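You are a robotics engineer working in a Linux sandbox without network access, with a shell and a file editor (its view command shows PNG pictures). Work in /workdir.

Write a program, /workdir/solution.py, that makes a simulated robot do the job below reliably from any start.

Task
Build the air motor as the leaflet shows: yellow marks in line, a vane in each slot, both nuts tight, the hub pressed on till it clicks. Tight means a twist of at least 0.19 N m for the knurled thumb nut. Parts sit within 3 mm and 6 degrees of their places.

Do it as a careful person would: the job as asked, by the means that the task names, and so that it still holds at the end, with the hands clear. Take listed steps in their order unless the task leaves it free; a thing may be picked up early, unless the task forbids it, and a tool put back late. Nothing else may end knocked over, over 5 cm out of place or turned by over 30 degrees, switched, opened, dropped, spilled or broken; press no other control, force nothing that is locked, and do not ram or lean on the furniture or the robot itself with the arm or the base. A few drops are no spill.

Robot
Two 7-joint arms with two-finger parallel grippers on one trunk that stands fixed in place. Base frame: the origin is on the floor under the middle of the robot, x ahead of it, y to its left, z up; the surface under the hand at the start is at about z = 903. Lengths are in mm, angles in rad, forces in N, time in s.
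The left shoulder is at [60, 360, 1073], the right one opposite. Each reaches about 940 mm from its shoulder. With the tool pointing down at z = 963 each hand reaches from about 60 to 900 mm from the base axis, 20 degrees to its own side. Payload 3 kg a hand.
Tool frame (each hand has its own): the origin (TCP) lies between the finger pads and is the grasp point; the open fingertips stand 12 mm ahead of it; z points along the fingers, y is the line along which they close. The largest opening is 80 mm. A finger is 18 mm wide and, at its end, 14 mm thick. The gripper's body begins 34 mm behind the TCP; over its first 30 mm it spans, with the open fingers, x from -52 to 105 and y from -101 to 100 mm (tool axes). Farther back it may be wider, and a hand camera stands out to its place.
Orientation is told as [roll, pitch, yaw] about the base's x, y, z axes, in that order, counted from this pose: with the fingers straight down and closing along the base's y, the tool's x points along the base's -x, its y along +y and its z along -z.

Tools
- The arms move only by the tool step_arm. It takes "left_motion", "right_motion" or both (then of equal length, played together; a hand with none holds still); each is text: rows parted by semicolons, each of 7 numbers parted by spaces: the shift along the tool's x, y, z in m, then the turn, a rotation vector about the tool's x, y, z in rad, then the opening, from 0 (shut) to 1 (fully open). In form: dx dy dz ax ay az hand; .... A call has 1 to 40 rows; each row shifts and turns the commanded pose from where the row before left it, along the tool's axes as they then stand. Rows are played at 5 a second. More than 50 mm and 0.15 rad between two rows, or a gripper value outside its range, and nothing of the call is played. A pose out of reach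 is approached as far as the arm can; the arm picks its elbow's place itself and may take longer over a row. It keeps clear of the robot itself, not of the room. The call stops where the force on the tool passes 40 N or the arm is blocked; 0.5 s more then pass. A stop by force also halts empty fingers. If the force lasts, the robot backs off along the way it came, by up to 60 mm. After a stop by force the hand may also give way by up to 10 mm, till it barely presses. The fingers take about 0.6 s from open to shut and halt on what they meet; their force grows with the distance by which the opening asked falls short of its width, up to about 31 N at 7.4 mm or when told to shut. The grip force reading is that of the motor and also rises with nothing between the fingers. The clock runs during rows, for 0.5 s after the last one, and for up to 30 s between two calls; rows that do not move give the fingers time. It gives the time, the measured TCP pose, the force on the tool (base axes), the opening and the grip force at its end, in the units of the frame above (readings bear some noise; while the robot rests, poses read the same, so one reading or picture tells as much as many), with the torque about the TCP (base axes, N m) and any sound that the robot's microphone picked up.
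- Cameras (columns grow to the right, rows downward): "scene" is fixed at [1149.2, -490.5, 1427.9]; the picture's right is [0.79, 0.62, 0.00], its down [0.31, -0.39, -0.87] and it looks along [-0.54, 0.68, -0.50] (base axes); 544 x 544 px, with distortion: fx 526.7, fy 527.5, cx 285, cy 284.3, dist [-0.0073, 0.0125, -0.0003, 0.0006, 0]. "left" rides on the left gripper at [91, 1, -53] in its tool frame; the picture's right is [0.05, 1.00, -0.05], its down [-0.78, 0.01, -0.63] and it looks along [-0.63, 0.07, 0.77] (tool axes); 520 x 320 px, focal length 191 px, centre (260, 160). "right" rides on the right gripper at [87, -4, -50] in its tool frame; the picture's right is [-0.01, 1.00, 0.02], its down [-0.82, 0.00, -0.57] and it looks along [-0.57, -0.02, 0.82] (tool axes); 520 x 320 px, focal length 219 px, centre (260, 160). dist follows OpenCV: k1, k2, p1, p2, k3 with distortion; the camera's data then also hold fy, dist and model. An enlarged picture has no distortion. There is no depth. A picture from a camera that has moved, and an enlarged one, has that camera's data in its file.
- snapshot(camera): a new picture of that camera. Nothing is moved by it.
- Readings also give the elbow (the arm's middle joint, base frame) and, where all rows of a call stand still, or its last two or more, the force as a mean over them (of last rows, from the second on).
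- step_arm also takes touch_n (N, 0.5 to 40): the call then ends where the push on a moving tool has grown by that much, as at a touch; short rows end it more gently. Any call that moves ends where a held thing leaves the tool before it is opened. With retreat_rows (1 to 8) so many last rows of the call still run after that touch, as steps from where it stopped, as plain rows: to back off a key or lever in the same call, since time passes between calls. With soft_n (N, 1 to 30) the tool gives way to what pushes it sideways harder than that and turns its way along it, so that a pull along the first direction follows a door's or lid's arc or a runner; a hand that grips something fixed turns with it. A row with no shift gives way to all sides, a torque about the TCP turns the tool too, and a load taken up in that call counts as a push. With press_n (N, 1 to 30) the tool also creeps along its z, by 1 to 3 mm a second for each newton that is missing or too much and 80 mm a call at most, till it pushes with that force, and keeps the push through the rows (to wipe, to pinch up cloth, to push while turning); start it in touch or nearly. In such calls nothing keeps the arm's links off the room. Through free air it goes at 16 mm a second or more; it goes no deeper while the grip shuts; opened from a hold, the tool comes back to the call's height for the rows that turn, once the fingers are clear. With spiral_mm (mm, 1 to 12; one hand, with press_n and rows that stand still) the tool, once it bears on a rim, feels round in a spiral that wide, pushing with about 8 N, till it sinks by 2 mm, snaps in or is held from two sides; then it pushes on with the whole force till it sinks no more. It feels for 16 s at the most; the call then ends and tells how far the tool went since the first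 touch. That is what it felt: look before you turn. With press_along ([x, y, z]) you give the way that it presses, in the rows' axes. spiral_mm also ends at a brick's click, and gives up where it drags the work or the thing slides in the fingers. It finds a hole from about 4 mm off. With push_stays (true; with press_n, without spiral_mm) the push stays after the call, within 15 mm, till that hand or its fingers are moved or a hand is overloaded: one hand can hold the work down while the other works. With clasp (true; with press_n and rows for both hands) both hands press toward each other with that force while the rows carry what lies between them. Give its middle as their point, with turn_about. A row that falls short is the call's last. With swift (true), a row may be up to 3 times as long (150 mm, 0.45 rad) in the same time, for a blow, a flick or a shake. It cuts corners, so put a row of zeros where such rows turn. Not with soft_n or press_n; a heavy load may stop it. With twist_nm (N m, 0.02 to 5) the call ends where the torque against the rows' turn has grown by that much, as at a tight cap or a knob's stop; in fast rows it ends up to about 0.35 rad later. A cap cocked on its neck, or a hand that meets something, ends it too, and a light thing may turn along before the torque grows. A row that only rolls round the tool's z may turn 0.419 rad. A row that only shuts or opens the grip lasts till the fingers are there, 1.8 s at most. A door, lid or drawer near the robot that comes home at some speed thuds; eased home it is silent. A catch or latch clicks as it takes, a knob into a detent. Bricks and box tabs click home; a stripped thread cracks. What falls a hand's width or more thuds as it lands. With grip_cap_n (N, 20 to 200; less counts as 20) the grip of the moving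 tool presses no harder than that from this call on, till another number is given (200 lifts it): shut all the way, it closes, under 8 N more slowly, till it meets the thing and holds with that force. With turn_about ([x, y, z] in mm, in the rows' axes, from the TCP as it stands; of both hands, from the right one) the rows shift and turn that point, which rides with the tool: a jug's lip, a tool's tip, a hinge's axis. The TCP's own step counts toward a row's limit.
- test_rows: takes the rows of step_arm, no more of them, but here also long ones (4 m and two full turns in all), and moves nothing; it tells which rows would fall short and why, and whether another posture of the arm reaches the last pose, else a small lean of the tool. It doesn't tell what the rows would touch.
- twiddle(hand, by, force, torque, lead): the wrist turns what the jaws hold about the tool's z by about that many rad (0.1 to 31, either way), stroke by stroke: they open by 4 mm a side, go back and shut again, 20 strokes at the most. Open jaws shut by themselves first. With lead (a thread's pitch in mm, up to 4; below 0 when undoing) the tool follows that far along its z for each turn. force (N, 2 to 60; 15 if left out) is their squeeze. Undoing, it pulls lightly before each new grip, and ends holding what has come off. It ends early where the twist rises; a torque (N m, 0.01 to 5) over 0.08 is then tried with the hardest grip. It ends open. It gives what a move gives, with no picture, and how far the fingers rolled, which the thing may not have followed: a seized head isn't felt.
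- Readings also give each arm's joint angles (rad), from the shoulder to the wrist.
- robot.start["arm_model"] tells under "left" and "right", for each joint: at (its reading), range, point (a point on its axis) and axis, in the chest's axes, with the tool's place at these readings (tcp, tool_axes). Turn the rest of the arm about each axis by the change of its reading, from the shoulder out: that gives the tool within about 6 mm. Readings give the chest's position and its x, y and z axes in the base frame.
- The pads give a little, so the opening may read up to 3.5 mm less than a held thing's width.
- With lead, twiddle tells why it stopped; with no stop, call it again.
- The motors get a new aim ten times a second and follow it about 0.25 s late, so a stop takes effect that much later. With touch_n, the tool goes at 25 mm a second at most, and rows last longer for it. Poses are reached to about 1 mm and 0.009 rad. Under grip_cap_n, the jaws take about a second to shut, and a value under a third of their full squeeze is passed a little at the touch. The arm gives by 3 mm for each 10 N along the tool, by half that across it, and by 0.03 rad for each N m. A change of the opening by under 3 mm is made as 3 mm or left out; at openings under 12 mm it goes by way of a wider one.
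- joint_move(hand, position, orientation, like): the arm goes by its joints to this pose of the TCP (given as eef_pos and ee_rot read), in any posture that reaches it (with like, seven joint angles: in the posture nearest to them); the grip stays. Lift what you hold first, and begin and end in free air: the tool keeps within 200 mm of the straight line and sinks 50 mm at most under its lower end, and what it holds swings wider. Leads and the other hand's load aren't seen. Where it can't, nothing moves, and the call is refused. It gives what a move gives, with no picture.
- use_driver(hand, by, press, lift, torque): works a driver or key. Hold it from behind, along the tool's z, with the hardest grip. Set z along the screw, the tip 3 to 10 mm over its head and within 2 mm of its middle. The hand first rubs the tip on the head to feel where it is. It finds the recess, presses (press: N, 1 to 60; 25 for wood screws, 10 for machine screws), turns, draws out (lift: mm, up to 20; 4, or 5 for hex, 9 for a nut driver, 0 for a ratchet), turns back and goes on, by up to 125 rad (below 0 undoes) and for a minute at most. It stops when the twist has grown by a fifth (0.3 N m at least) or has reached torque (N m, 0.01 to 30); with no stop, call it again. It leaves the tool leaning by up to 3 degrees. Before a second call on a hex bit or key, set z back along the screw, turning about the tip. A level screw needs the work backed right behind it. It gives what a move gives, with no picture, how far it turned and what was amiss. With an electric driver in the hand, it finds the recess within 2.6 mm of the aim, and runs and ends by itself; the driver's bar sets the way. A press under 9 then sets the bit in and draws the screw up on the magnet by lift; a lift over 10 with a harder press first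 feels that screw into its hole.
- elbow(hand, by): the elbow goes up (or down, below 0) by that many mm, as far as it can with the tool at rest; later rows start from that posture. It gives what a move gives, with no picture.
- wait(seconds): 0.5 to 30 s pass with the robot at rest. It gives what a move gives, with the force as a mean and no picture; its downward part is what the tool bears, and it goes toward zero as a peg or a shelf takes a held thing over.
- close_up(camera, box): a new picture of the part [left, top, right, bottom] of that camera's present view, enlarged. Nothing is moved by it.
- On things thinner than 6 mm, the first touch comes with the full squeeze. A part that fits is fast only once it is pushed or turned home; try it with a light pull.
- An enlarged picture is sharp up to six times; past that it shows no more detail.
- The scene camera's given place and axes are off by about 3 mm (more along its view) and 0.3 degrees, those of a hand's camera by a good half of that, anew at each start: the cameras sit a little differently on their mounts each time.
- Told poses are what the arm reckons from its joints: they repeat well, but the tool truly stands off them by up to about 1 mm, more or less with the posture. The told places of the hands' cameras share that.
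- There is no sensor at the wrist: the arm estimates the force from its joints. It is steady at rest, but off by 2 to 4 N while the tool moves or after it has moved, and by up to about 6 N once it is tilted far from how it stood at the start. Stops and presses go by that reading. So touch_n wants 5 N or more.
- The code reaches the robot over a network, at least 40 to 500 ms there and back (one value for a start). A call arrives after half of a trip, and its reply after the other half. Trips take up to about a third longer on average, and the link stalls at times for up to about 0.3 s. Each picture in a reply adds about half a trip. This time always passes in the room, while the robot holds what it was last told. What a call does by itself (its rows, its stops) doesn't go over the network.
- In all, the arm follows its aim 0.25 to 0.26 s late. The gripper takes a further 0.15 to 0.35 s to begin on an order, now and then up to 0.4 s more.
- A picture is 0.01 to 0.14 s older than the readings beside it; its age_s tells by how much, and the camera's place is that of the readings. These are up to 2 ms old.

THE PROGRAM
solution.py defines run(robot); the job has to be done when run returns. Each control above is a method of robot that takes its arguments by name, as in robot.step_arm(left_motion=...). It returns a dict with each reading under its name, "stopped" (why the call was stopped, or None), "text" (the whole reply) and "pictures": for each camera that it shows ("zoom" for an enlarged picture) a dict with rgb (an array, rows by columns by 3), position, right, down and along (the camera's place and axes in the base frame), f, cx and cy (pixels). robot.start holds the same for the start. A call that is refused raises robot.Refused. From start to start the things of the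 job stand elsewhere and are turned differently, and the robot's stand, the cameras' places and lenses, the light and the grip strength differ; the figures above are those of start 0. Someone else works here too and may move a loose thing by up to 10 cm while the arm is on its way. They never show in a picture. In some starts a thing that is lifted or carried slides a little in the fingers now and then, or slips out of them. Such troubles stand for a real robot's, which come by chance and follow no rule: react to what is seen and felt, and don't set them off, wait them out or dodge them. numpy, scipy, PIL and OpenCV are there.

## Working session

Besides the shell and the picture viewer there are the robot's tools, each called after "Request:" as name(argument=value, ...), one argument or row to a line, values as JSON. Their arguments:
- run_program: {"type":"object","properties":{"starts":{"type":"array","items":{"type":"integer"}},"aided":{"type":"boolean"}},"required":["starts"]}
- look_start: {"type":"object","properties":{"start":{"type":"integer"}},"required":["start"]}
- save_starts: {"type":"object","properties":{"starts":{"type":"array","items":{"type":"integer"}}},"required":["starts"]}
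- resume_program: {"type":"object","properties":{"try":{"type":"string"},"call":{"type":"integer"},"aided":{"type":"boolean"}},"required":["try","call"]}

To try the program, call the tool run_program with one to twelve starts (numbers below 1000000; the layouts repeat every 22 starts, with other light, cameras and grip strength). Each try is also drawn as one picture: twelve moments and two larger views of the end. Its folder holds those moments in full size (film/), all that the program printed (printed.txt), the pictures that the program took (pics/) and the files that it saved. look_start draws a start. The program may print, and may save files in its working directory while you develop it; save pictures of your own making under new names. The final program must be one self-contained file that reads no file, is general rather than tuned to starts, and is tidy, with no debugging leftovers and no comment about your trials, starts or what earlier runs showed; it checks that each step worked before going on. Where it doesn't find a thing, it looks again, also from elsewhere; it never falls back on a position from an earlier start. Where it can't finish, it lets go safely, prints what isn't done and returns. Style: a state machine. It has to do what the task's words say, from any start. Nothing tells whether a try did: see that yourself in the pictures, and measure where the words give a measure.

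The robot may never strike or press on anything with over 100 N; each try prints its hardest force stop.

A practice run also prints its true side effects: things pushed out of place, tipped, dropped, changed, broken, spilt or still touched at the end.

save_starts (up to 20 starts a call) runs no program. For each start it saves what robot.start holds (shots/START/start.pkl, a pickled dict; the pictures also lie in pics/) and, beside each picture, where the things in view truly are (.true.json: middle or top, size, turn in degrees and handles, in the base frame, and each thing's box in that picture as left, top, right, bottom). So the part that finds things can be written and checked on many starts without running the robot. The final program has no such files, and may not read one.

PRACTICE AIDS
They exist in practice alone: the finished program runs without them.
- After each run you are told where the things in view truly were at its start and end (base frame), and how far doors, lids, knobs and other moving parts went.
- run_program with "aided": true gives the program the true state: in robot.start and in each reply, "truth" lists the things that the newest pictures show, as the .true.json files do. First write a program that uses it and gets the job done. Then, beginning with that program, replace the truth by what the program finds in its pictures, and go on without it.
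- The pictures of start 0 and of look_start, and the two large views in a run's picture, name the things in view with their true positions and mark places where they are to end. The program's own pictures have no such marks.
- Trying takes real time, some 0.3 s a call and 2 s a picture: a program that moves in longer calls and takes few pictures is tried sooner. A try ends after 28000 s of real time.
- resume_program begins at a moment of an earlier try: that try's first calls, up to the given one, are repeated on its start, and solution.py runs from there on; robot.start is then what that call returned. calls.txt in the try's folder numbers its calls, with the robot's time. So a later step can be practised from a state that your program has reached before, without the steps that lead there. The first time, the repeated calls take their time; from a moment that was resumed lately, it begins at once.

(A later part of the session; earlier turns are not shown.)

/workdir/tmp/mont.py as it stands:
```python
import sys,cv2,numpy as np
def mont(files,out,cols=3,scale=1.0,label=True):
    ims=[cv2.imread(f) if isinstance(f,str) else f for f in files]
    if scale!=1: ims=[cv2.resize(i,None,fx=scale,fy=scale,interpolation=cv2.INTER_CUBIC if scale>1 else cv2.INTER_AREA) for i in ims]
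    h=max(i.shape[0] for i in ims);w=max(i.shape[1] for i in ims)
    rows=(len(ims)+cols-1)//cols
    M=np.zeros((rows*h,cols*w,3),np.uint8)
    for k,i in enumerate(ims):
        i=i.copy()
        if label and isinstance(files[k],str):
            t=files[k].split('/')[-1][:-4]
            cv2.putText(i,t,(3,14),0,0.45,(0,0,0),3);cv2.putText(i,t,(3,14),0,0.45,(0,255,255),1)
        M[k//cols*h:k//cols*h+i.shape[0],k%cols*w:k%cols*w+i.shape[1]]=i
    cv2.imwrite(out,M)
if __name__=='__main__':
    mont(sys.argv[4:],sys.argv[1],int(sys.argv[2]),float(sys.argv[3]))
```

```bash
cd /workdir && cat src/g_find.py src/h_states.py
```

```text
# ---------------------------------------------------------------- finding things

# Colours against the grey board: ranges of log(red / green), log(green / blue) and log(brightness).
PAINTS = {
    "cylinder": ((0.55, 3.0), (-0.6, 0.45), (-1.0, 2.0)),
    "plate": ((-0.15, 0.22), (-0.17, 0.2), (0.1, 2.0)),
    "rotor": ((-0.2, 0.25), (-0.2, 0.35), (0.06, 2.0)),
    "hub": ((0.35, 1.4), (0.25, 2.0), (0.1, 2.0)),
    "bearing": ((-0.2, 0.25), (-0.2, 0.3), (0.12, 2.0)),
    "vane": ((0.3, 1.0), (0.05, 1.0), (-0.7, 0.8)),
    "nut": ((0.0, 0.45), (0.13, 1.3), (-0.6, 2.0)),
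    "mark": ((0.0, 0.5), (0.55, 4.0), (-0.5, 2.0)),
}
# How each part can lie, the likely ways and the others: turns about its x and y in degrees,
# and how far a peg or a rest may hold it above the floor.
RESTS = {
    "cylinder": ([(0, 0, 0)], [(0, 180, 0), (90, 0, 0), (-90, 0, 0), (0, 90, 0), (0, -90, 0)]),
    "plate": ([(0, 0, 5)], [(0, 0, 0), (0, 180, 2), (0, 90, 0)]),
    "rotor": ([(0, 0, 0), (0, 90, 0)], [(0, 28, 0)]),
    "hub": ([(0, 90, 0), (0, 0, 0)], [(0, 180, 0)]),
    "bearing": ([(0, 0, 7), (0, 0, 0)], []),
    "vane": ([(0, 0, 0), (90, 0, 0)], [(0, 90, 0)]),
    "nut": ([(0, 0, 0), (0, 48, 0), (0, 90, 0), (0, 180, 0)], []),
}
# The share of each part that shows its colour.
PAINTED = {"cylinder": 0.65, "plate": 0.8, "rotor": 0.55, "hub": 0.95, "bearing": 0.15, "vane": 0.95, "nut": 0.95}


def board_colour(view, bench):
    """The colour that the grey board has in a wide view."""
    pixels = view.project(carry(bench.at(*BOARD_CENTRE), lattice((*BOARD_HALF * bench.size, 0), 8)))
    pixels = pixels[view.inside(pixels)]
    return np.median(sample(view.rgb, pixels[None])[0], axis=0) if len(pixels) > 60 else 0.8 * np.median(view.rgb)


def paint_map(view, kind):
    """Where a view has the colour of a kind of part."""
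    logs = np.log((view.rgb + 3) / (view.grey + 3))
    tints = logs[..., 0] - logs[..., 1], logs[..., 1] - logs[..., 2], logs.max(2)
    return np.all([(low < tint) & (tint < high) for tint, (low, high) in zip(tints, PAINTS[kind])], axis=0).astype(np.float32)


def mean_over_views(views, images, points):
    """The mean, over the views that show each point, of an image that goes with each view."""
    total, count = np.zeros(len(points)), np.zeros(len(points))
    for view, image in zip(views, images):
        pixels = view.project(points)
        shown = view.inside(pixels)
        total[shown] += image[tuple(np.rint(pixels[shown]).astype(int).T[::-1])]
        count += shown
    return total / np.maximum(count, 1)


def views_of(views, point, count):
    """The views that show a point best: large, and not at their border."""
    def merit(view):
        pixel, scale = view.project(point), view.pixels_per_mm(point)
        return scale * min(np.minimum(pixel, view.size - pixel).min() / scale, 30)

    return sorted((view for view in views if merit(view) > 0), key=merit)[::-1][:count]


def resting(shape, attitude, point):
    """The pose with the shape's middle over a point and its lowest part at that point's height."""
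    pose = placed(attitude, point - attitude[:3, :3] @ shape.middle)
    return raised(pose, point[2] - carry(pose, shape.skin)[:, 2].min())


def peaks(points, scores, apart, count):
    """The indices of the best points that lie some way apart."""
    chosen, scores = [], scores.copy()
    while len(chosen) < count and len(scores) and scores.max() > 0:
        chosen.append(scores.argmax())
        scores[np.linalg.norm(points - points[chosen[-1]], axis=1) < apart] = 0
    return chosen


def hunt(shape, pose, views, moves, twists, slack, others=()):
    """The pose, among shifts and turns of the given one, whose edges meet the pictures' best."""
    poses = [turned(pose, twist, carry(pose, shape.middle)) for twist in twists]
    scores = np.array([scan(shape, trial, moves, views, slack, others) for trial in poses])
    which, move = np.unravel_index(scores.argmax(), scores.shape)
    return shift(*moves[move]) @ poses[which]


def find_base(views):
    """The best fit of the motor's base: a light deck with a yellow mark on a dark foot."""
    shape = kit_shapes(1.0)["base"]
    middle = np.mean([view.eye for view in views], axis=0) * [1, 1, 0] + [250, 0, TABLE_HEIGHT + BOARD_THICKNESS]
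    spots = middle + lattice((300, 600, 0), 4)
    lights = [np.log(view.rgb.mean(2) + 3) for view in views]
    yellows = [cv2.dilate(np.log((view.rgb[..., :2].min(2) + 20) / (view.rgb[..., 2] + 20)), np.ones((7, 7))) for view in views]
    deck = [(x, y, DECK) for x in (-28, 28) for y in (-14, 14)]
    foot = [(x, y, 16) for x in (-70, 70) for y in (-30, 30)] + [(x, -40, 16) for x in (-30, 30)]
    guesses = []
    for attitude in spins(60):
        near = spots[mean_over_views(views, yellows, spots + carry(attitude, (0, -38, 16))) > 0.25]
        light, dark = ([mean_over_views(views, lights, near + p) for p in carry(attitude, probes)] for probes in (deck, foot))
        contrast = np.min(light, axis=0) - np.max(dark, axis=0)
        guesses += [(contrast[k], placed(attitude, near[k])) for k in peaks(near, contrast, 40, 2)]
    fits = []
    for _, guess in sorted(guesses, key=lambda entry: -entry[0])[:8]:
        guess = hunt(shape, guess, views, lattice((12, 12, 16), 4), lattice((0, 0, 0.16), 0.05), 3.0)
        fits.append(fit(shape, guess, views, (8, 8, 8, 0, 0, 0.1), widths=(4, 2.5, 1.5, 1), size_spread=0.05))
    return max(fits, key=lambda found: found.support, default=None)


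def inner_points(shape, count):
    """Points spread through the inside of a shape."""
    skin = shape.skin[np.linspace(0, len(shape.skin) - 1, count).astype(int)]
    return shape.middle + 0.7 * (skin - shape.middle)


def guess_poses(bench, kind, rests, views, paints, area, count):
    """Rough poses of a kind of part within an area, for each way in which it may lie."""
    shape = bench.shapes[kind]
    slack = 1.2 + shape.reach / 40
    spots = carry(area[0], lattice((*area[1], 0), 1.3 * slack))
    edge = bench.beyond_board(spots)
    spots = np.vstack([spots[near] * [1, 1, 0] + level * UP
                       for near, level in ((edge < 10, bench.board_top), (edge > -5, bench.table_top))])
    windows = [(int(1.6 * shape.reach * view.pixels_per_mm(spots.mean(0))) + 1,) * 2 for view in views]
    tinted = [cv2.blur(paint, window) for paint, window in zip(paints, windows)]
    marked = [cv2.blur(cv2.dilate(paint, None) * (view.tensor[..., 0] + view.tensor[..., 2] > 3), window) * window[0]
              for view, paint, window in zip(views, paints, windows)]
    guesses = []
    for about_x, about_y, prop in rests:
        attitude = turn(*np.radians([about_x, about_y]))
        middles = spots + carry(resting(shape, attitude, prop * bench.size * UP), shape.middle)
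        middles = middles[mean_over_views(views, tinted, middles) > (0.3 if shape.reach > 50 else 0.06)]
        middles = middles[mean_over_views(views, marked, middles) > 2.0]
        for other in bench.built + bench.loose:
            local = carry(inverse(other.pose), middles)
            middles = middles[other.shape.blocks[0].distance(local) > min(shape.blocks[0].half)]
        upright = about_x == 0 and about_y % 180 == 0
        turns = spins(1 if upright and kind in ("bearing", "nut") else 48 if shape.reach > 35 else 24)
        turns = turns[:len(turns) // 2] if kind == "vane" or upright and kind in ("plate", "rotor") else turns
        poses = turns @ attitude @ shift(*-shape.middle)
        scores = np.zeros((len(middles), len(poses)))
        patches = np.floor(middles[:, :2] / 110) @ [1, 1000]
        for patch in np.unique(patches):
            inside = np.flatnonzero(patches == patch)
            centre = middles[inside].mean(0)
            best = views_of(views, centre, 2)
            masks = [paints[views.index(view)] for view in best]
            for k, pose in enumerate(poses):
                probes = middles[inside, None] + carry(pose, inner_points(shape, 14))
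                fill = mean_over_views(best, masks, probes.reshape(-1, 3)).reshape(-1, 14).mean(1) / PAINTED[kind]
                filled = inside[fill > 0.6]
                if len(filled):
                    edges = scan(shape, shift(*centre) @ pose, middles[filled] - centre, best, slack,
                                 step=2.0 if shape.reach < 35 else 5.0)
                    scores[filled, k] = edges * np.minimum(fill[fill > 0.6], 1)
        guesses += [(scores[k].max(), shift(*middles[k]) @ poses[scores[k].argmax()])
                    for k in peaks(middles, scores.max(1), 8, 2 * count + 2)]
    return [pose for _, pose in sorted(guesses, key=lambda entry: -entry[0])[:3 * count + 5]]


def merit_of(bench, kind, found, views):
    """From 0 to 1, how well edges, colours and the floor bear out a fit."""
    shape = bench.shapes[kind]

    def share(paint, points):
        return mean_over_views(views, [paint_map(view, paint) for view in views], carry(found.pose, points)).mean()

    merit = found.support * min(share(kind, inner_points(shape, 100)) / PAINTED[kind], 1)
    if kind == "cylinder":
        merit *= 0.6 + 0.4 * share("mark", (lattice((2, 1, 0), 1) + (0, -25.8, 39.7)) * bench.size)
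    skin = carry(found.pose, shape.skin)
    sunk = np.percentile(bench.floor(skin) - skin[:, 2], 98)
    return merit * np.clip(1.2 - 0.1 * sunk, 0.3, 1)


def righted(kind, shape, pose):
    """For a part that is alike at both ends, the same pose with its z upward."""
    if kind in ("vane", "bearing") and pose[2, 2] < 0:
        return pose @ shift(z=shape.height) @ turn(x=np.pi)
    return pose


def find_parts(bench, kind, rests, views, area, count):
    """Up to count things of a kind within an area, each with its merit, the best first."""
    shape, others = bench.shapes[kind], bench.others()
    guesses = guess_poses(bench, kind, rests, views, [paint_map(view, kind) for view in views], area, count)
    if kind == "cylinder":
        guesses = [guess @ spin for guess in guesses[:3] for spin in spins(2)]
    rated = []
    for guess in guesses:
        best = views_of(views, carry(guess, shape.middle), 4)
        found = fit(shape, guess, best, (3, 3, 3, 0.1, 0.1, 0.2), others, widths=(2.0, 1.2, 0.6, 0.3))
        rated.append((merit_of(bench, kind, found, best), Thing(kind, shape, righted(kind, shape, found.pose))))
    merits, middles = np.array([merit for merit, _ in rated]), np.array([thing.middle for _, thing in rated])
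    return [rated[k] for k in peaks(middles, merits, 0.7 * shape.reach, count)]


def refine(bench, thing, views):
    """The best fit near a thing's supposed pose, in close views."""
    shape, others = thing.shape, bench.others(thing)
    pose = hunt(shape, thing.pose, views, lattice((4.8, 4.8, 3.6), 1.2), [np.zeros(3)], 1.0, others)
    spread = (2, 2, 2, 0.06, 0.06, 0.1)
    found = fit(shape, pose, views, spread, others, widths=(1.5, 0.8, 0.4, 0.2))
    if thing.kind in ("rotor", "hub"):
        twists = np.radians(np.arange(0, 120, 7.5))[:, None] * found.pose[:3, 2]
        pose = hunt(shape, found.pose, views, lattice((2, 2, 2), 1), twists, 1.0, others)
        found = fit(shape, pose, views, spread, others, widths=(1.5, 0.8, 0.4, 0.2))
    return found


# ---------------------------------------------------------------- the job


class State(Enum):
    RISE = auto()
    FIND_BASE = auto()
    SURVEY = auto()
    INSPECT = auto()
    PLAN = auto()
    TURN_ROTOR = auto()
    GRASP = auto()
    CARRY = auto()
    LOWER = auto()
    PRESS = auto()
    TIGHTEN = auto()
    CHECK = auto()
    RECOVER = auto()
    WITHDRAW = auto()
    END = auto()


@dataclass
class Step:
    """One part of the leaflet: the height of its seat, where it first meets the motor, and where it is let go."""
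    name: str
    kind: str
    seat: float
    entry: float
    short: tuple
    then: State


STEPS = [
    Step("lower bearing", "bearing", DECK - POCKET_DEPTH, DECK, (4.8,), State.PRESS),
    Step("rotor", "rotor", ROTOR_FOOT, DECK, (0,), State.CHECK),
    Step("cylinder", "cylinder", DECK, STUD_TOP, (0, 5, 10), State.CHECK),
    *(Step(f"vane {k}", "vane", DECK, CYLINDER_TOP, (10, 13), State.CHECK) for k in (1, 2, 3, 4)),
    Step("end plate", "plate", CYLINDER_TOP, SHAFT_TOP, (0, 4), State.CHECK),
    Step("upper bearing", "bearing", PLATE_TOP - POCKET_DEPTH, SHAFT_TOP, (4.8,), State.PRESS),
    *(Step(f"nut {k}", "nut", PLATE_TOP, STUD_TOP, (0,), State.TIGHTEN) for k in (1, 2)),
    Step("hub", "hub", PLATE_TOP, SHAFT_TOP, (0,), State.PRESS),
]


class Assembly:
    """The state machine: each state is a method that returns the next state."""

    def __init__(self, robot):
        self.robot = robot
        self.arms = [Arm(robot, name) for name in ("left", "right")]
        self.out = set(self.arms)
        self.todo = list(STEPS)
        self.state = State.RISE
        self.bench = self.arm = self.thing = self.way = self.held = self.goal = None

    def run(self):
        while self.state is not State.END:
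            try:
                self.state = getattr(self, self.state.name.lower())()
            except Setback as setback:
                print(f"{self.step.name}: {setback}")
                self.state = State.END

    @property
    def step(self):
        return self.todo[0]

    def use(self, arm):
        """Work with this arm from now on, with the other one out of the way."""
        for other in self.out - {arm}:
            self.park(other)
        self.arm, self.out = arm, {arm}
        return arm

    def park(self, arm):
        pose = shift(400, 450 * arm.side, 1290) @ DOWN
        travel(self.bench, arm, pose, arm.chain.postures([pose])[0][0])

    def look(self, point, span, distance=90.0, offsets=((0.6, 0.6), (-0.1, -0.5))):
        """Close views of a point from several places."""
        views, arms = [], self.arms
        for ahead, aside in offsets:
            arm, reach = plan_look(self.bench, arms, point, (ahead * distance, aside * distance, distance))
            self.use(arm).opening = WIDEST
            travel(self.bench, arm, reach.pose, reach.joints)
            views.append(arm.close_view(point, span))
            arms = [arm]
        return views

    def rise(self):
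        for arm in self.arms:
            arm.go(raised(arm.aim, max(1290 - arm.pose[2, 3], 0)), shift(520, 190 * arm.side, 1290) @ DOWN)
            arm.calibrate()
        return State.FIND_BASE

    def find_base(self):
        found = find_base([arm.wide_view() for arm in self.arms])
        self.bench = Bench(found.pose, found.size)
        views = self.look(self.bench.at(z=40)[:3, 3], 150, 130, ((0.5, 0.8), (-0.3, 0), (0.5, -0.8)))
        base = self.bench.base
        pose = hunt(base.shape, base.pose, views, lattice((6, 6, 9), 1.5), lattice((0, 0, 0.03), 0.015), 1.5)
        found = fit(base.shape, pose, views, (4, 4, 4, 0, 0, 0.05), widths=(2, 1, 0.5, 0.3, 0.2), size_spread=0.03)
        self.bench = Bench(found.pose, found.size * self.bench.size)
        return State.SURVEY

    def survey(self):
        bench, tiles, wides = self.bench, [], []
        for k, x in enumerate(self.arm.side * np.array([-300, -150, 0, 150, 300])):
            eye = bench.at(x, -170 + 50 * (k % 2), 390) @ turn(z=np.pi / 2) @ DOWN @ turn(y=0.2)
            arm = self.use(self.arms[int(eye[1, 3] < 0)])
            eye = eye @ shift(*-arm.mount[:3, 3])
            poses = [shift(*back * unit(arm.chain.shoulder - eye[:3, 3]) * [1, 1, 0]) @ eye for back in range(0, 300, 20)]
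            joints, reached = arm.chain.postures(poses)
            travel(bench, arm, poses[reached.argmax()], joints[reached.argmax()])
            wides.append(arm.wide_view())
            for y, span in ((-115, 290), (80, 230)):
                tiles.append(arm.close_view(bench.at(0.85 * x, y)[:3, 3], span))
                tiles[-1].grey = board_colour(wides[-1], bench)
        bench.loose = []
        for kind, (likely, _) in RESTS.items():
            count = sum(step.kind == kind for step in self.todo)
            found = find_parts(bench, kind, likely, tiles, (bench.at(0, -5), (340, 210)), count)
            bench.loose += [thing for _, thing in found]
        return State.INSPECT

    def inspect(self):
        bench = self.bench
        self.thing = thing = next(thing for thing in bench.loose if thing.kind == self.step.kind)
        self.views = self.look(thing.middle, 2 * thing.shape.reach + 25)
        found = refine(bench, thing, self.views)
        thing.pose = found.pose
        return State.PLAN

    def seats(self):
        """The free places of the present part, each with a cost."""
        bench, step = self.bench, self.step
        if step.kind == "vane":
            rotor = bench.fitted("rotor")[0]
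            first = yaw_of(rotor.pose[:3, 0]) - yaw_of(bench.base.pose[:3, 0])
            seats = [(bench.at(z=step.seat) @ turn(z=angle) @ shift(VANE_RADIUS * bench.size + 0.6), 1 - np.sin(angle))
                     for angle in first + np.arange(4) * np.pi / 2]
        else:
            seats = [(bench.at(x, 0, step.seat), 0) for x in ((-STUD_X, STUD_X) if step.kind == "nut" else (0,))]
        return [(seat, cost) for seat, cost in seats
                if all(length((seat - thing.pose)[:3, 3]) > 8 for thing in bench.fitted(step.kind))]

    def goals(self):
        step = self.step
        ways = [(raised(pose, short), cost + 0.1 * (short - step.short[0]))
                for seat, cost in self.seats() for pose in likenesses(step.kind, seat) for short in step.short]
        poses, costs = map(np.array, zip(*ways))
        return Goals(poses, costs, (step.entry - step.seat) * self.bench.size - step.short[0] + 8)

    def plan(self):
        self.way = plan_move(self.bench, self.arms, self.thing, self.goals())
        if not self.way:
            raise Setback("no plan")
        return State.GRASP

    def grasp(self):
        bench, thing, way = self.bench, self.thing, self.way
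        arm = self.use(way.arm)
        arm.opening = WIDEST
        travel(bench, arm, raised(way.pick.pose, 40), way.pick.joints)
        view = arm.close_view(thing.middle, 2 * thing.shape.reach + 15)
        found = fit(thing.shape, thing.pose, [view], (0.5, 0.5, 0.15, 0.005, 0.005, 0.01), bench.others(thing))
        tool = found.pose @ inverse(thing.pose) @ way.pick.pose
        arm.set_opening(way.grip.opening)
        arm.go(raised(tool, 30), pace=5)
        arm.feel_down(tool)
        arm.set_opening(0)
        if not -4 < arm.width - way.grip.width < 3:
            raise Setback("the fingers did not close on the part")
        self.held = way.held
        arm.go(raised(arm.aim, 30), pace=6)
        return State.CARRY

    def measure_held(self):
        arm, thing = self.arm, self.thing
        thing.pose = arm.pose @ self.held
        view = arm.close_view(thing.middle, 2 * thing.shape.reach + 12)
        found = fit(thing.shape, thing.pose, [view], (1.5, 0.3, 0.5, 0.03, 0.08, 0.02), self.bench.others(thing), axes=arm.pose)
        thing.pose, self.held = found.pose, inverse(arm.pose) @ found.pose

    def carry(self):
        bench, arm, thing = self.bench, self.arm, self.thing
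        self.measure_held()
        goals = self.goals()
        site = Site(bench, goals.poses[0, :3, 3], thing)
        tools = goals.poses @ inverse(self.way.held)
        reach = site.best_reach(arm, tools, site.crowding(tools, self.way.grip.release) + goals.costs, goals.rise)
        if np.isinf(reach.cost):
            raise Setback("no way to its place")
        self.goal = goals.poses[reach.index]
        travel(bench, arm, raised(self.goal @ inverse(self.held), goals.rise + 6), reach.joints, thing)
        return State.LOWER

    def lower(self):
        bench, arm, thing, step = self.bench, self.arm, self.thing, self.step
        self.measure_held()
        view = arm.close_view(bench.at(z=40)[:3, 3], 130)
        for part in bench.built:
            if part.kind in ("base", "cylinder", "plate", "rotor"):
                fit(part.shape, part.pose, [view], (0.5, 0.5, 0.2, 0, 0, 0.003), bench.others(part))
        tool = self.goal @ inverse(self.held)
        arm.go(raised(tool, arm.aim[2, 3] - tool[2, 3] - 3), pace=3)
        print("left", arm.feel_down(tool, pace=2), (arm.pose - tool)[:3, 3])
        if arm.pose[2, 3] - tool[2, 3] > 2 and step.kind not in ("nut", "hub"):
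            arm.push_down(10, spiral_mm=3)
            print("left", arm.pose[2, 3] - tool[2, 3])
        arm.close_view(bench.at(z=60)[:3, 3], 130)
        arm.set_opening(self.way.grip.release)
        arm.go(raised(arm.aim, 30), pace=6)
        thing.pose, self.held = placed(self.goal, [*self.goal[:2, 3], bench.at(z=step.seat)[2, 3]]), None
        return step.then

    def above(self, pose, opening, rise=25):
        bench = self.bench
        site = Site(bench, pose[:3, 3], self.thing)
        tools = np.vstack([pose @ spins(24) @ DOWN @ turn(y=lean) for lean in np.radians([0, 5, -5, 10, -10])])
        costs = site.crowding(tools, opening)
        arm, reach = min(((arm, site.best_reach(arm, tools, costs, rise)) for arm in self.arms), key=lambda way: way[1].cost)
        if np.isinf(reach.cost):
            raise Setback("out of reach")
        self.use(arm).opening = opening
        travel(bench, arm, raised(reach.pose, rise), reach.joints)
        return reach.pose

    def press(self):
        thing = self.thing
        opening = {"lower bearing": 16, "upper bearing": 17, "hub": 0}[self.step.name]
        tool = self.above(raised(thing.pose, thing.shape.height + FINGERTIP + 1), opening)
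        self.arm.feel_down(raised(tool, -8), 12, 1.5)
        print("pressed", self.arm.pose[2, 3] - tool[2, 3] + 1)
        self.arm.go(raised(self.arm.aim, 40), pace=8)
        return State.CHECK

    def tighten(self):
        thing = self.thing
        self.look(thing.middle, 70)
        return State.END

    def check(self):
        bench, thing = self.bench, self.thing
        views = self.look(carry(thing.pose, thing.shape.height * UP), 2 * thing.shape.reach + 30)
        others = bench.others(thing)
        pose = hunt(thing.shape, thing.pose, views, lattice((1, 1, 10), 1) + 8 * UP,
                    lattice((0, 0, 1.05 * (thing.kind in ("rotor", "hub"))), 0.08), 1.0, others)
        found = fit(thing.shape, pose, views, (1, 1, 1, 0.03, 0.03, 0.05), others)
        print("CHECK", self.step.name, found.support, (found.pose - thing.pose)[:3, 3], np.degrees(tilt_of(found.pose)))
        if thing.kind == "rotor":
            thing.pose = found.pose
        if thing.kind in ("cylinder", "vane"):
            rotor = bench.fitted("rotor")[0]
            rotor.pose = refine(bench, rotor, views).pose
        bench.loose.remove(thing)
        bench.built.append(thing)
        self.todo.pop(0)
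        return State.INSPECT if self.todo else State.END


def run(robot):
    Assembly(robot).run()
```

```bash
cd /workdir && cat dev/harness.py dev/common.py
```

```text
"""Dev only: logs calls and fits, saves overlays and checkpoints. exec'd after the joined source."""
import sys,os,pickle,time,re,traceback,glob
np.set_printoptions(precision=2,suppress=True,linewidth=220)
class Proxy:
    def __init__(s,r,n=0): s.r=r; s.start=r.start; s.Refused=r.Refused; s.n=n
    def __getattr__(s,name):
        def call(**k):
            s.n+=1
            r=getattr(s.r,name)(**k)
            if name not in('snapshot','close_up'):
                h=k.get('hand') or ('left' if 'left_motion' in k else 'right')
                m=k.get(h+'_motion','')
                o={a:(np.round(b,2).tolist() if a!='hand' else b) for a,b in k.items() if 'motion' not in a}
                extra=[l for l in r['text'].splitlines() if not re.match(r'(left|right)[_ ](eef|ee_|cont|ft_|grip|joint|elbow|mean)|chest|time_s|stops so',l)]
                print(f"  #{s.n} {r['time_s']:.0f}s {name[:4]} {h[0]} {m.count(';')+1}r {o or ''} p{np.array(r[h+'_eef_pos'])} F{np.array(r[h+'_contact_force'])} T{np.array(r[h+'_ft_torque'])} w{r[h+'_gripper_width']} q{np.array(r[h+'_joint angles'])[[2,3,6]]}",re.sub(r'the force on the tool changed by as much.*?tool got','touch',' / '.join(extra))[:500])
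            return r
        return call
_fit=fit; SHOW=[0]
def overlay(view,shape,pose,others,size=1.):
    im=np.ascontiguousarray(view.rgb[...,::-1].clip(0,255).astype('u1'))
    for q in view.project(view.outline(shape,pose,1.0 if shape.reach<45 else 2.0,others,size)[0]):
        if np.abs(q).max()<2000: cv2.circle(im,tuple(int(x) for x in np.round(q*16)),9,(0,255,0),-1,cv2.LINE_AA,4)
    return im
def fit(shape,pose,views,spread,others=(),**k):
    f=_fit(shape,pose,views,spread,others,**k)
    who=sys._getframe(1).f_code.co_name
    if who not in QUIET and not (who=='find_base' and len(views)==2):
        A=k.get('axes',np.eye(4))[:3,:3]
        kind=[n for n,s in (JOB.bench.shapes.items() if JOB.bench else []) if s is shape]
        SHOW[0]+=1
        print(f"  fit{SHOW[0]:03d} {who} {kind} sup {f.support:.2f} d{(carry(f.pose,shape.middle)-carry(pose,shape.middle))@A} r{np.degrees(turn_between(pose,f.pose))@A} at{carry(f.pose,shape.middle)} tilt {np.degrees(tilt_of(f.pose)):.1f}"+(f" size {f.size:.4f}" if abs(f.size-1)>1e-4 else ''))
        cv2.imwrite(f'fits/{SHOW[0]:03d}.jpg',np.hstack([overlay(v,shape,f.pose,others,f.size) for v in views[:3]]))
    return f
QUIET={'find_parts','<listcomp>','<genexpr>'}
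_find=find_parts
def find_parts(bench,kind,*a,**k):
    t=time.process_time(); r=_find(bench,kind,*a,**k)
    print('  found',kind,f'{time.process_time()-t:.1f}s',' | '.join(f'{m:.2f} {t.middle.round()} t{np.degrees(tilt_of(t.pose)):.0f}' for m,t in r)); return r
_plan=plan_move
def plan_move(*a,**k):
    t=time.process_time(); p=_plan(*a,**k)
    print(f'  plan {time.process_time()-t:.1f}s',p and f'{p.arm.name} cost {p.cost:.2f} grip {p.grip.cost:.2f} at{p.grip.pose[:3,3]} z{p.grip.pose[:3,2]} pick {p.pick.cost:.2f} z{p.pick.pose[:3,2]} x{p.pick.pose[:3,0]}'); return p
class Saver(pickle.Pickler):
    def persistent_id(s,o):
        if isinstance(o,Proxy): return 'robot'
        if isinstance(o,View): return 'none'
        if isinstance(o,State): return 'state:'+o.name
        if isinstance(o,Step): return 'step:'+o.name
        if isinstance(o,type) and globals().get(o.__name__) is o and o.__module__==__name__: return 'class:'+o.__name__
class Loader(pickle.Unpickler):
    def persistent_load(s,p):
        k,_,n=p.partition(':')
        return {'robot':lambda:ROBOT,'none':lambda:None,'state':lambda:State[n],'class':lambda:globals()[n],'step':lambda:[x for x in STEPS if x.name==n][0]}[k]()
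_view_of=Arm.view_of
def view_of(self,picture):
    v=_view_of(self,picture)
    with open('views.pkl','ab') as f: pickle.dump(dict(n=ROBOT.n,state=JOB.state.name,step=JOB.todo[0].name if JOB.todo else '',hand=self.name,tool=self.pose,width=self.width,pose=v.pose,f=picture['f'],cx=picture['cx'],cy=picture['cy'],png=cv2.imencode('.png',np.ascontiguousarray(picture['rgb']))[1]),f)
    return v
Arm.view_of=view_of
def run(robot):
    global JOB,ROBOT
    out=sys.stdout; sys.stdout=open('log.txt','w',buffering=1)
    os.makedirs('fits',exist_ok=True); os.makedirs('ck',exist_ok=True)
    ROBOT=Proxy(robot)
    if robot.start['time_s']>1:
        JOB=Loader(open(f'/workdir/runs/{RESUME[0]}/ck/{RESUME[1]}.pkl','rb')).load(); ROBOT.n=int(RESUME[1].split('_')[0])
    else: JOB=Assembly(ROBOT)
    def wrap(name):
        f=getattr(Assembly,name)
        def g(self):
            step=self.todo[0].name if self.todo else 'done'
            print(f'== {name} ({step}) call {ROBOT.n} cpu {time.process_time():.0f}')
            Saver(open(f'ck/{ROBOT.n}_{name}.pkl','wb')).dump(self)
            if (name,step)==STOP or name==STOP: return State.END
            return f(self)
        setattr(Assembly,name,g)
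    for st in State:
        if hasattr(Assembly,st.name.lower()): wrap(st.name.lower())
    try:
        if 'experiment' in globals(): experiment(JOB)
        else: JOB.run()
    except Exception: traceback.print_exc(file=sys.stdout); print(traceback.format_exc()[-300:],file=out)
    import resource
    print('todo',len(JOB.todo),'calls',ROBOT.n,f'cpu {time.process_time():.0f}','MB',resource.getrusage(0).ru_maxrss//1024,file=out); sys.stdout=out
RESUME=STOP=None
def truth_survey(self):
    sys.path.insert(0,'/workdir/dev'); from common import truth_of
    b=self.bench
    for t in truth_of(int(re.search(r'start(\d+)',os.getcwd()).group(1)))['things']:
        S=b.shapes[t['kind']]; A=turn(z=np.radians(t['yaw']))@turn(y=np.radians(t['tilt']*(t['tilt']>20)))
        b.loose.append(Thing(t['kind'],S,placed(A,np.array(t['centre'])-A[:3,:3]@S.middle)))
    b.clutter=np.vstack([carry(b.at(-550,y,(y+100)*1.4),lattice((200,0,0),8)) for y in range(-100,101,8)])
    return State.INSPECT
import os,sys,pickle,glob,json,re,time
os.environ['OPENBLAS_NUM_THREADS']='1'
sys.path.insert(0,'/workdir/tmp')
from mont import mont
import types
def load(pat='*'):
    src=''.join(open(f).read() for f in sorted(glob.glob(f'/workdir/src/{pat}.py')))
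    open('/workdir/tmp/joined.py','w').write(src)
    m=types.ModuleType('joined'); sys.modules['joined']=m
    exec(compile(src,'/workdir/tmp/joined.py','exec'),m.__dict__)
    return {k:v for k,v in m.__dict__.items() if not k.startswith('__')}
import numpy as np,cv2
np.set_printoptions(precision=2,suppress=True,linewidth=200)
def draw(view,items,im=None,others=(),step=1.0,size=1.0):
    im=np.ascontiguousarray(view.rgb[...,::-1].clip(0,255).astype('u1')) if im is None else im
    for k,(shape,pose) in enumerate(items):
        for q in view.project(view.outline(shape,pose,step,others,size)[0]):
            if np.abs(q).max()<2000: cv2.circle(im,tuple(int(x) for x in np.round(q*16)),9,(0,255,0),-1,cv2.LINE_AA,4)
    return im
NAMES={'ball bearing':'bearing','slotted rotor':'rotor','red motor cylinder':'cylinder','rotor vane':'vane','motor end plate':'plate','knurled thumb nut':'nut','orange drive hub':'hub','air motor base':'base'}
def truth_of(n):
    n%=22
    th={(t['name'],tuple(t['centre'])):t for c in ['scene','right','left'] for t in json.load(open(f'/workdir/shots/{n}/pics/000_{c}.true.json'))['things']}
    b=sorted([np.array(k[1]) for k in th if 'bearing' in k[0]],key=lambda p:p[1])
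    cy=[t for t in th.values() if 'cylinder' in t['name']][0]
    u=(b[1]-b[0])/np.linalg.norm(b[1]-b[0]); s=cy['size'][0]/104; v=np.array([u[1],-u[0],0])
    base=b[0]+s*(-129.5*u+110*v-np.array([0,0,11]))
    return dict(base=base,yaw=np.arctan2(-u[1],-u[0]),s=s,things=[dict(t,kind=NAMES[t['name']]) for t in th.values() if t['name'] in NAMES and t['name']!='air motor base'])
def dev():
    """joined source + checkpoint loader + view loader"""
    G=load('*')
    class L(pickle.Unpickler):
        def persistent_load(s,p):
            k,_,n=p.partition(':')
            return {'robot':lambda:None,'none':lambda:None,'state':lambda:G['State'].__members__.get(n),'class':lambda:G[n],'step':lambda:[x for x in G['STEPS'] if x.name==n][0]}[k]()
    def ck(run,name): return L(open(glob.glob(f'/workdir/runs/{run}/ck/{name}*.pkl')[0],'rb')).load()
    def entries(run):
        out=[]
        with open(glob.glob(f'/workdir/runs/{run}/views.pkl')[0],'rb') as f:
            while True:
                try: out.append(pickle.load(f))
                except EOFError: return out
    def view(e):
        return G['View'](dict(e,rgb=cv2.imdecode(e['png'],1)),e['pose'],[(G['fingers'](round(e['width'])),e['tool'])])
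    G.update(ck=ck,entries=entries,mkview=view); return G
```

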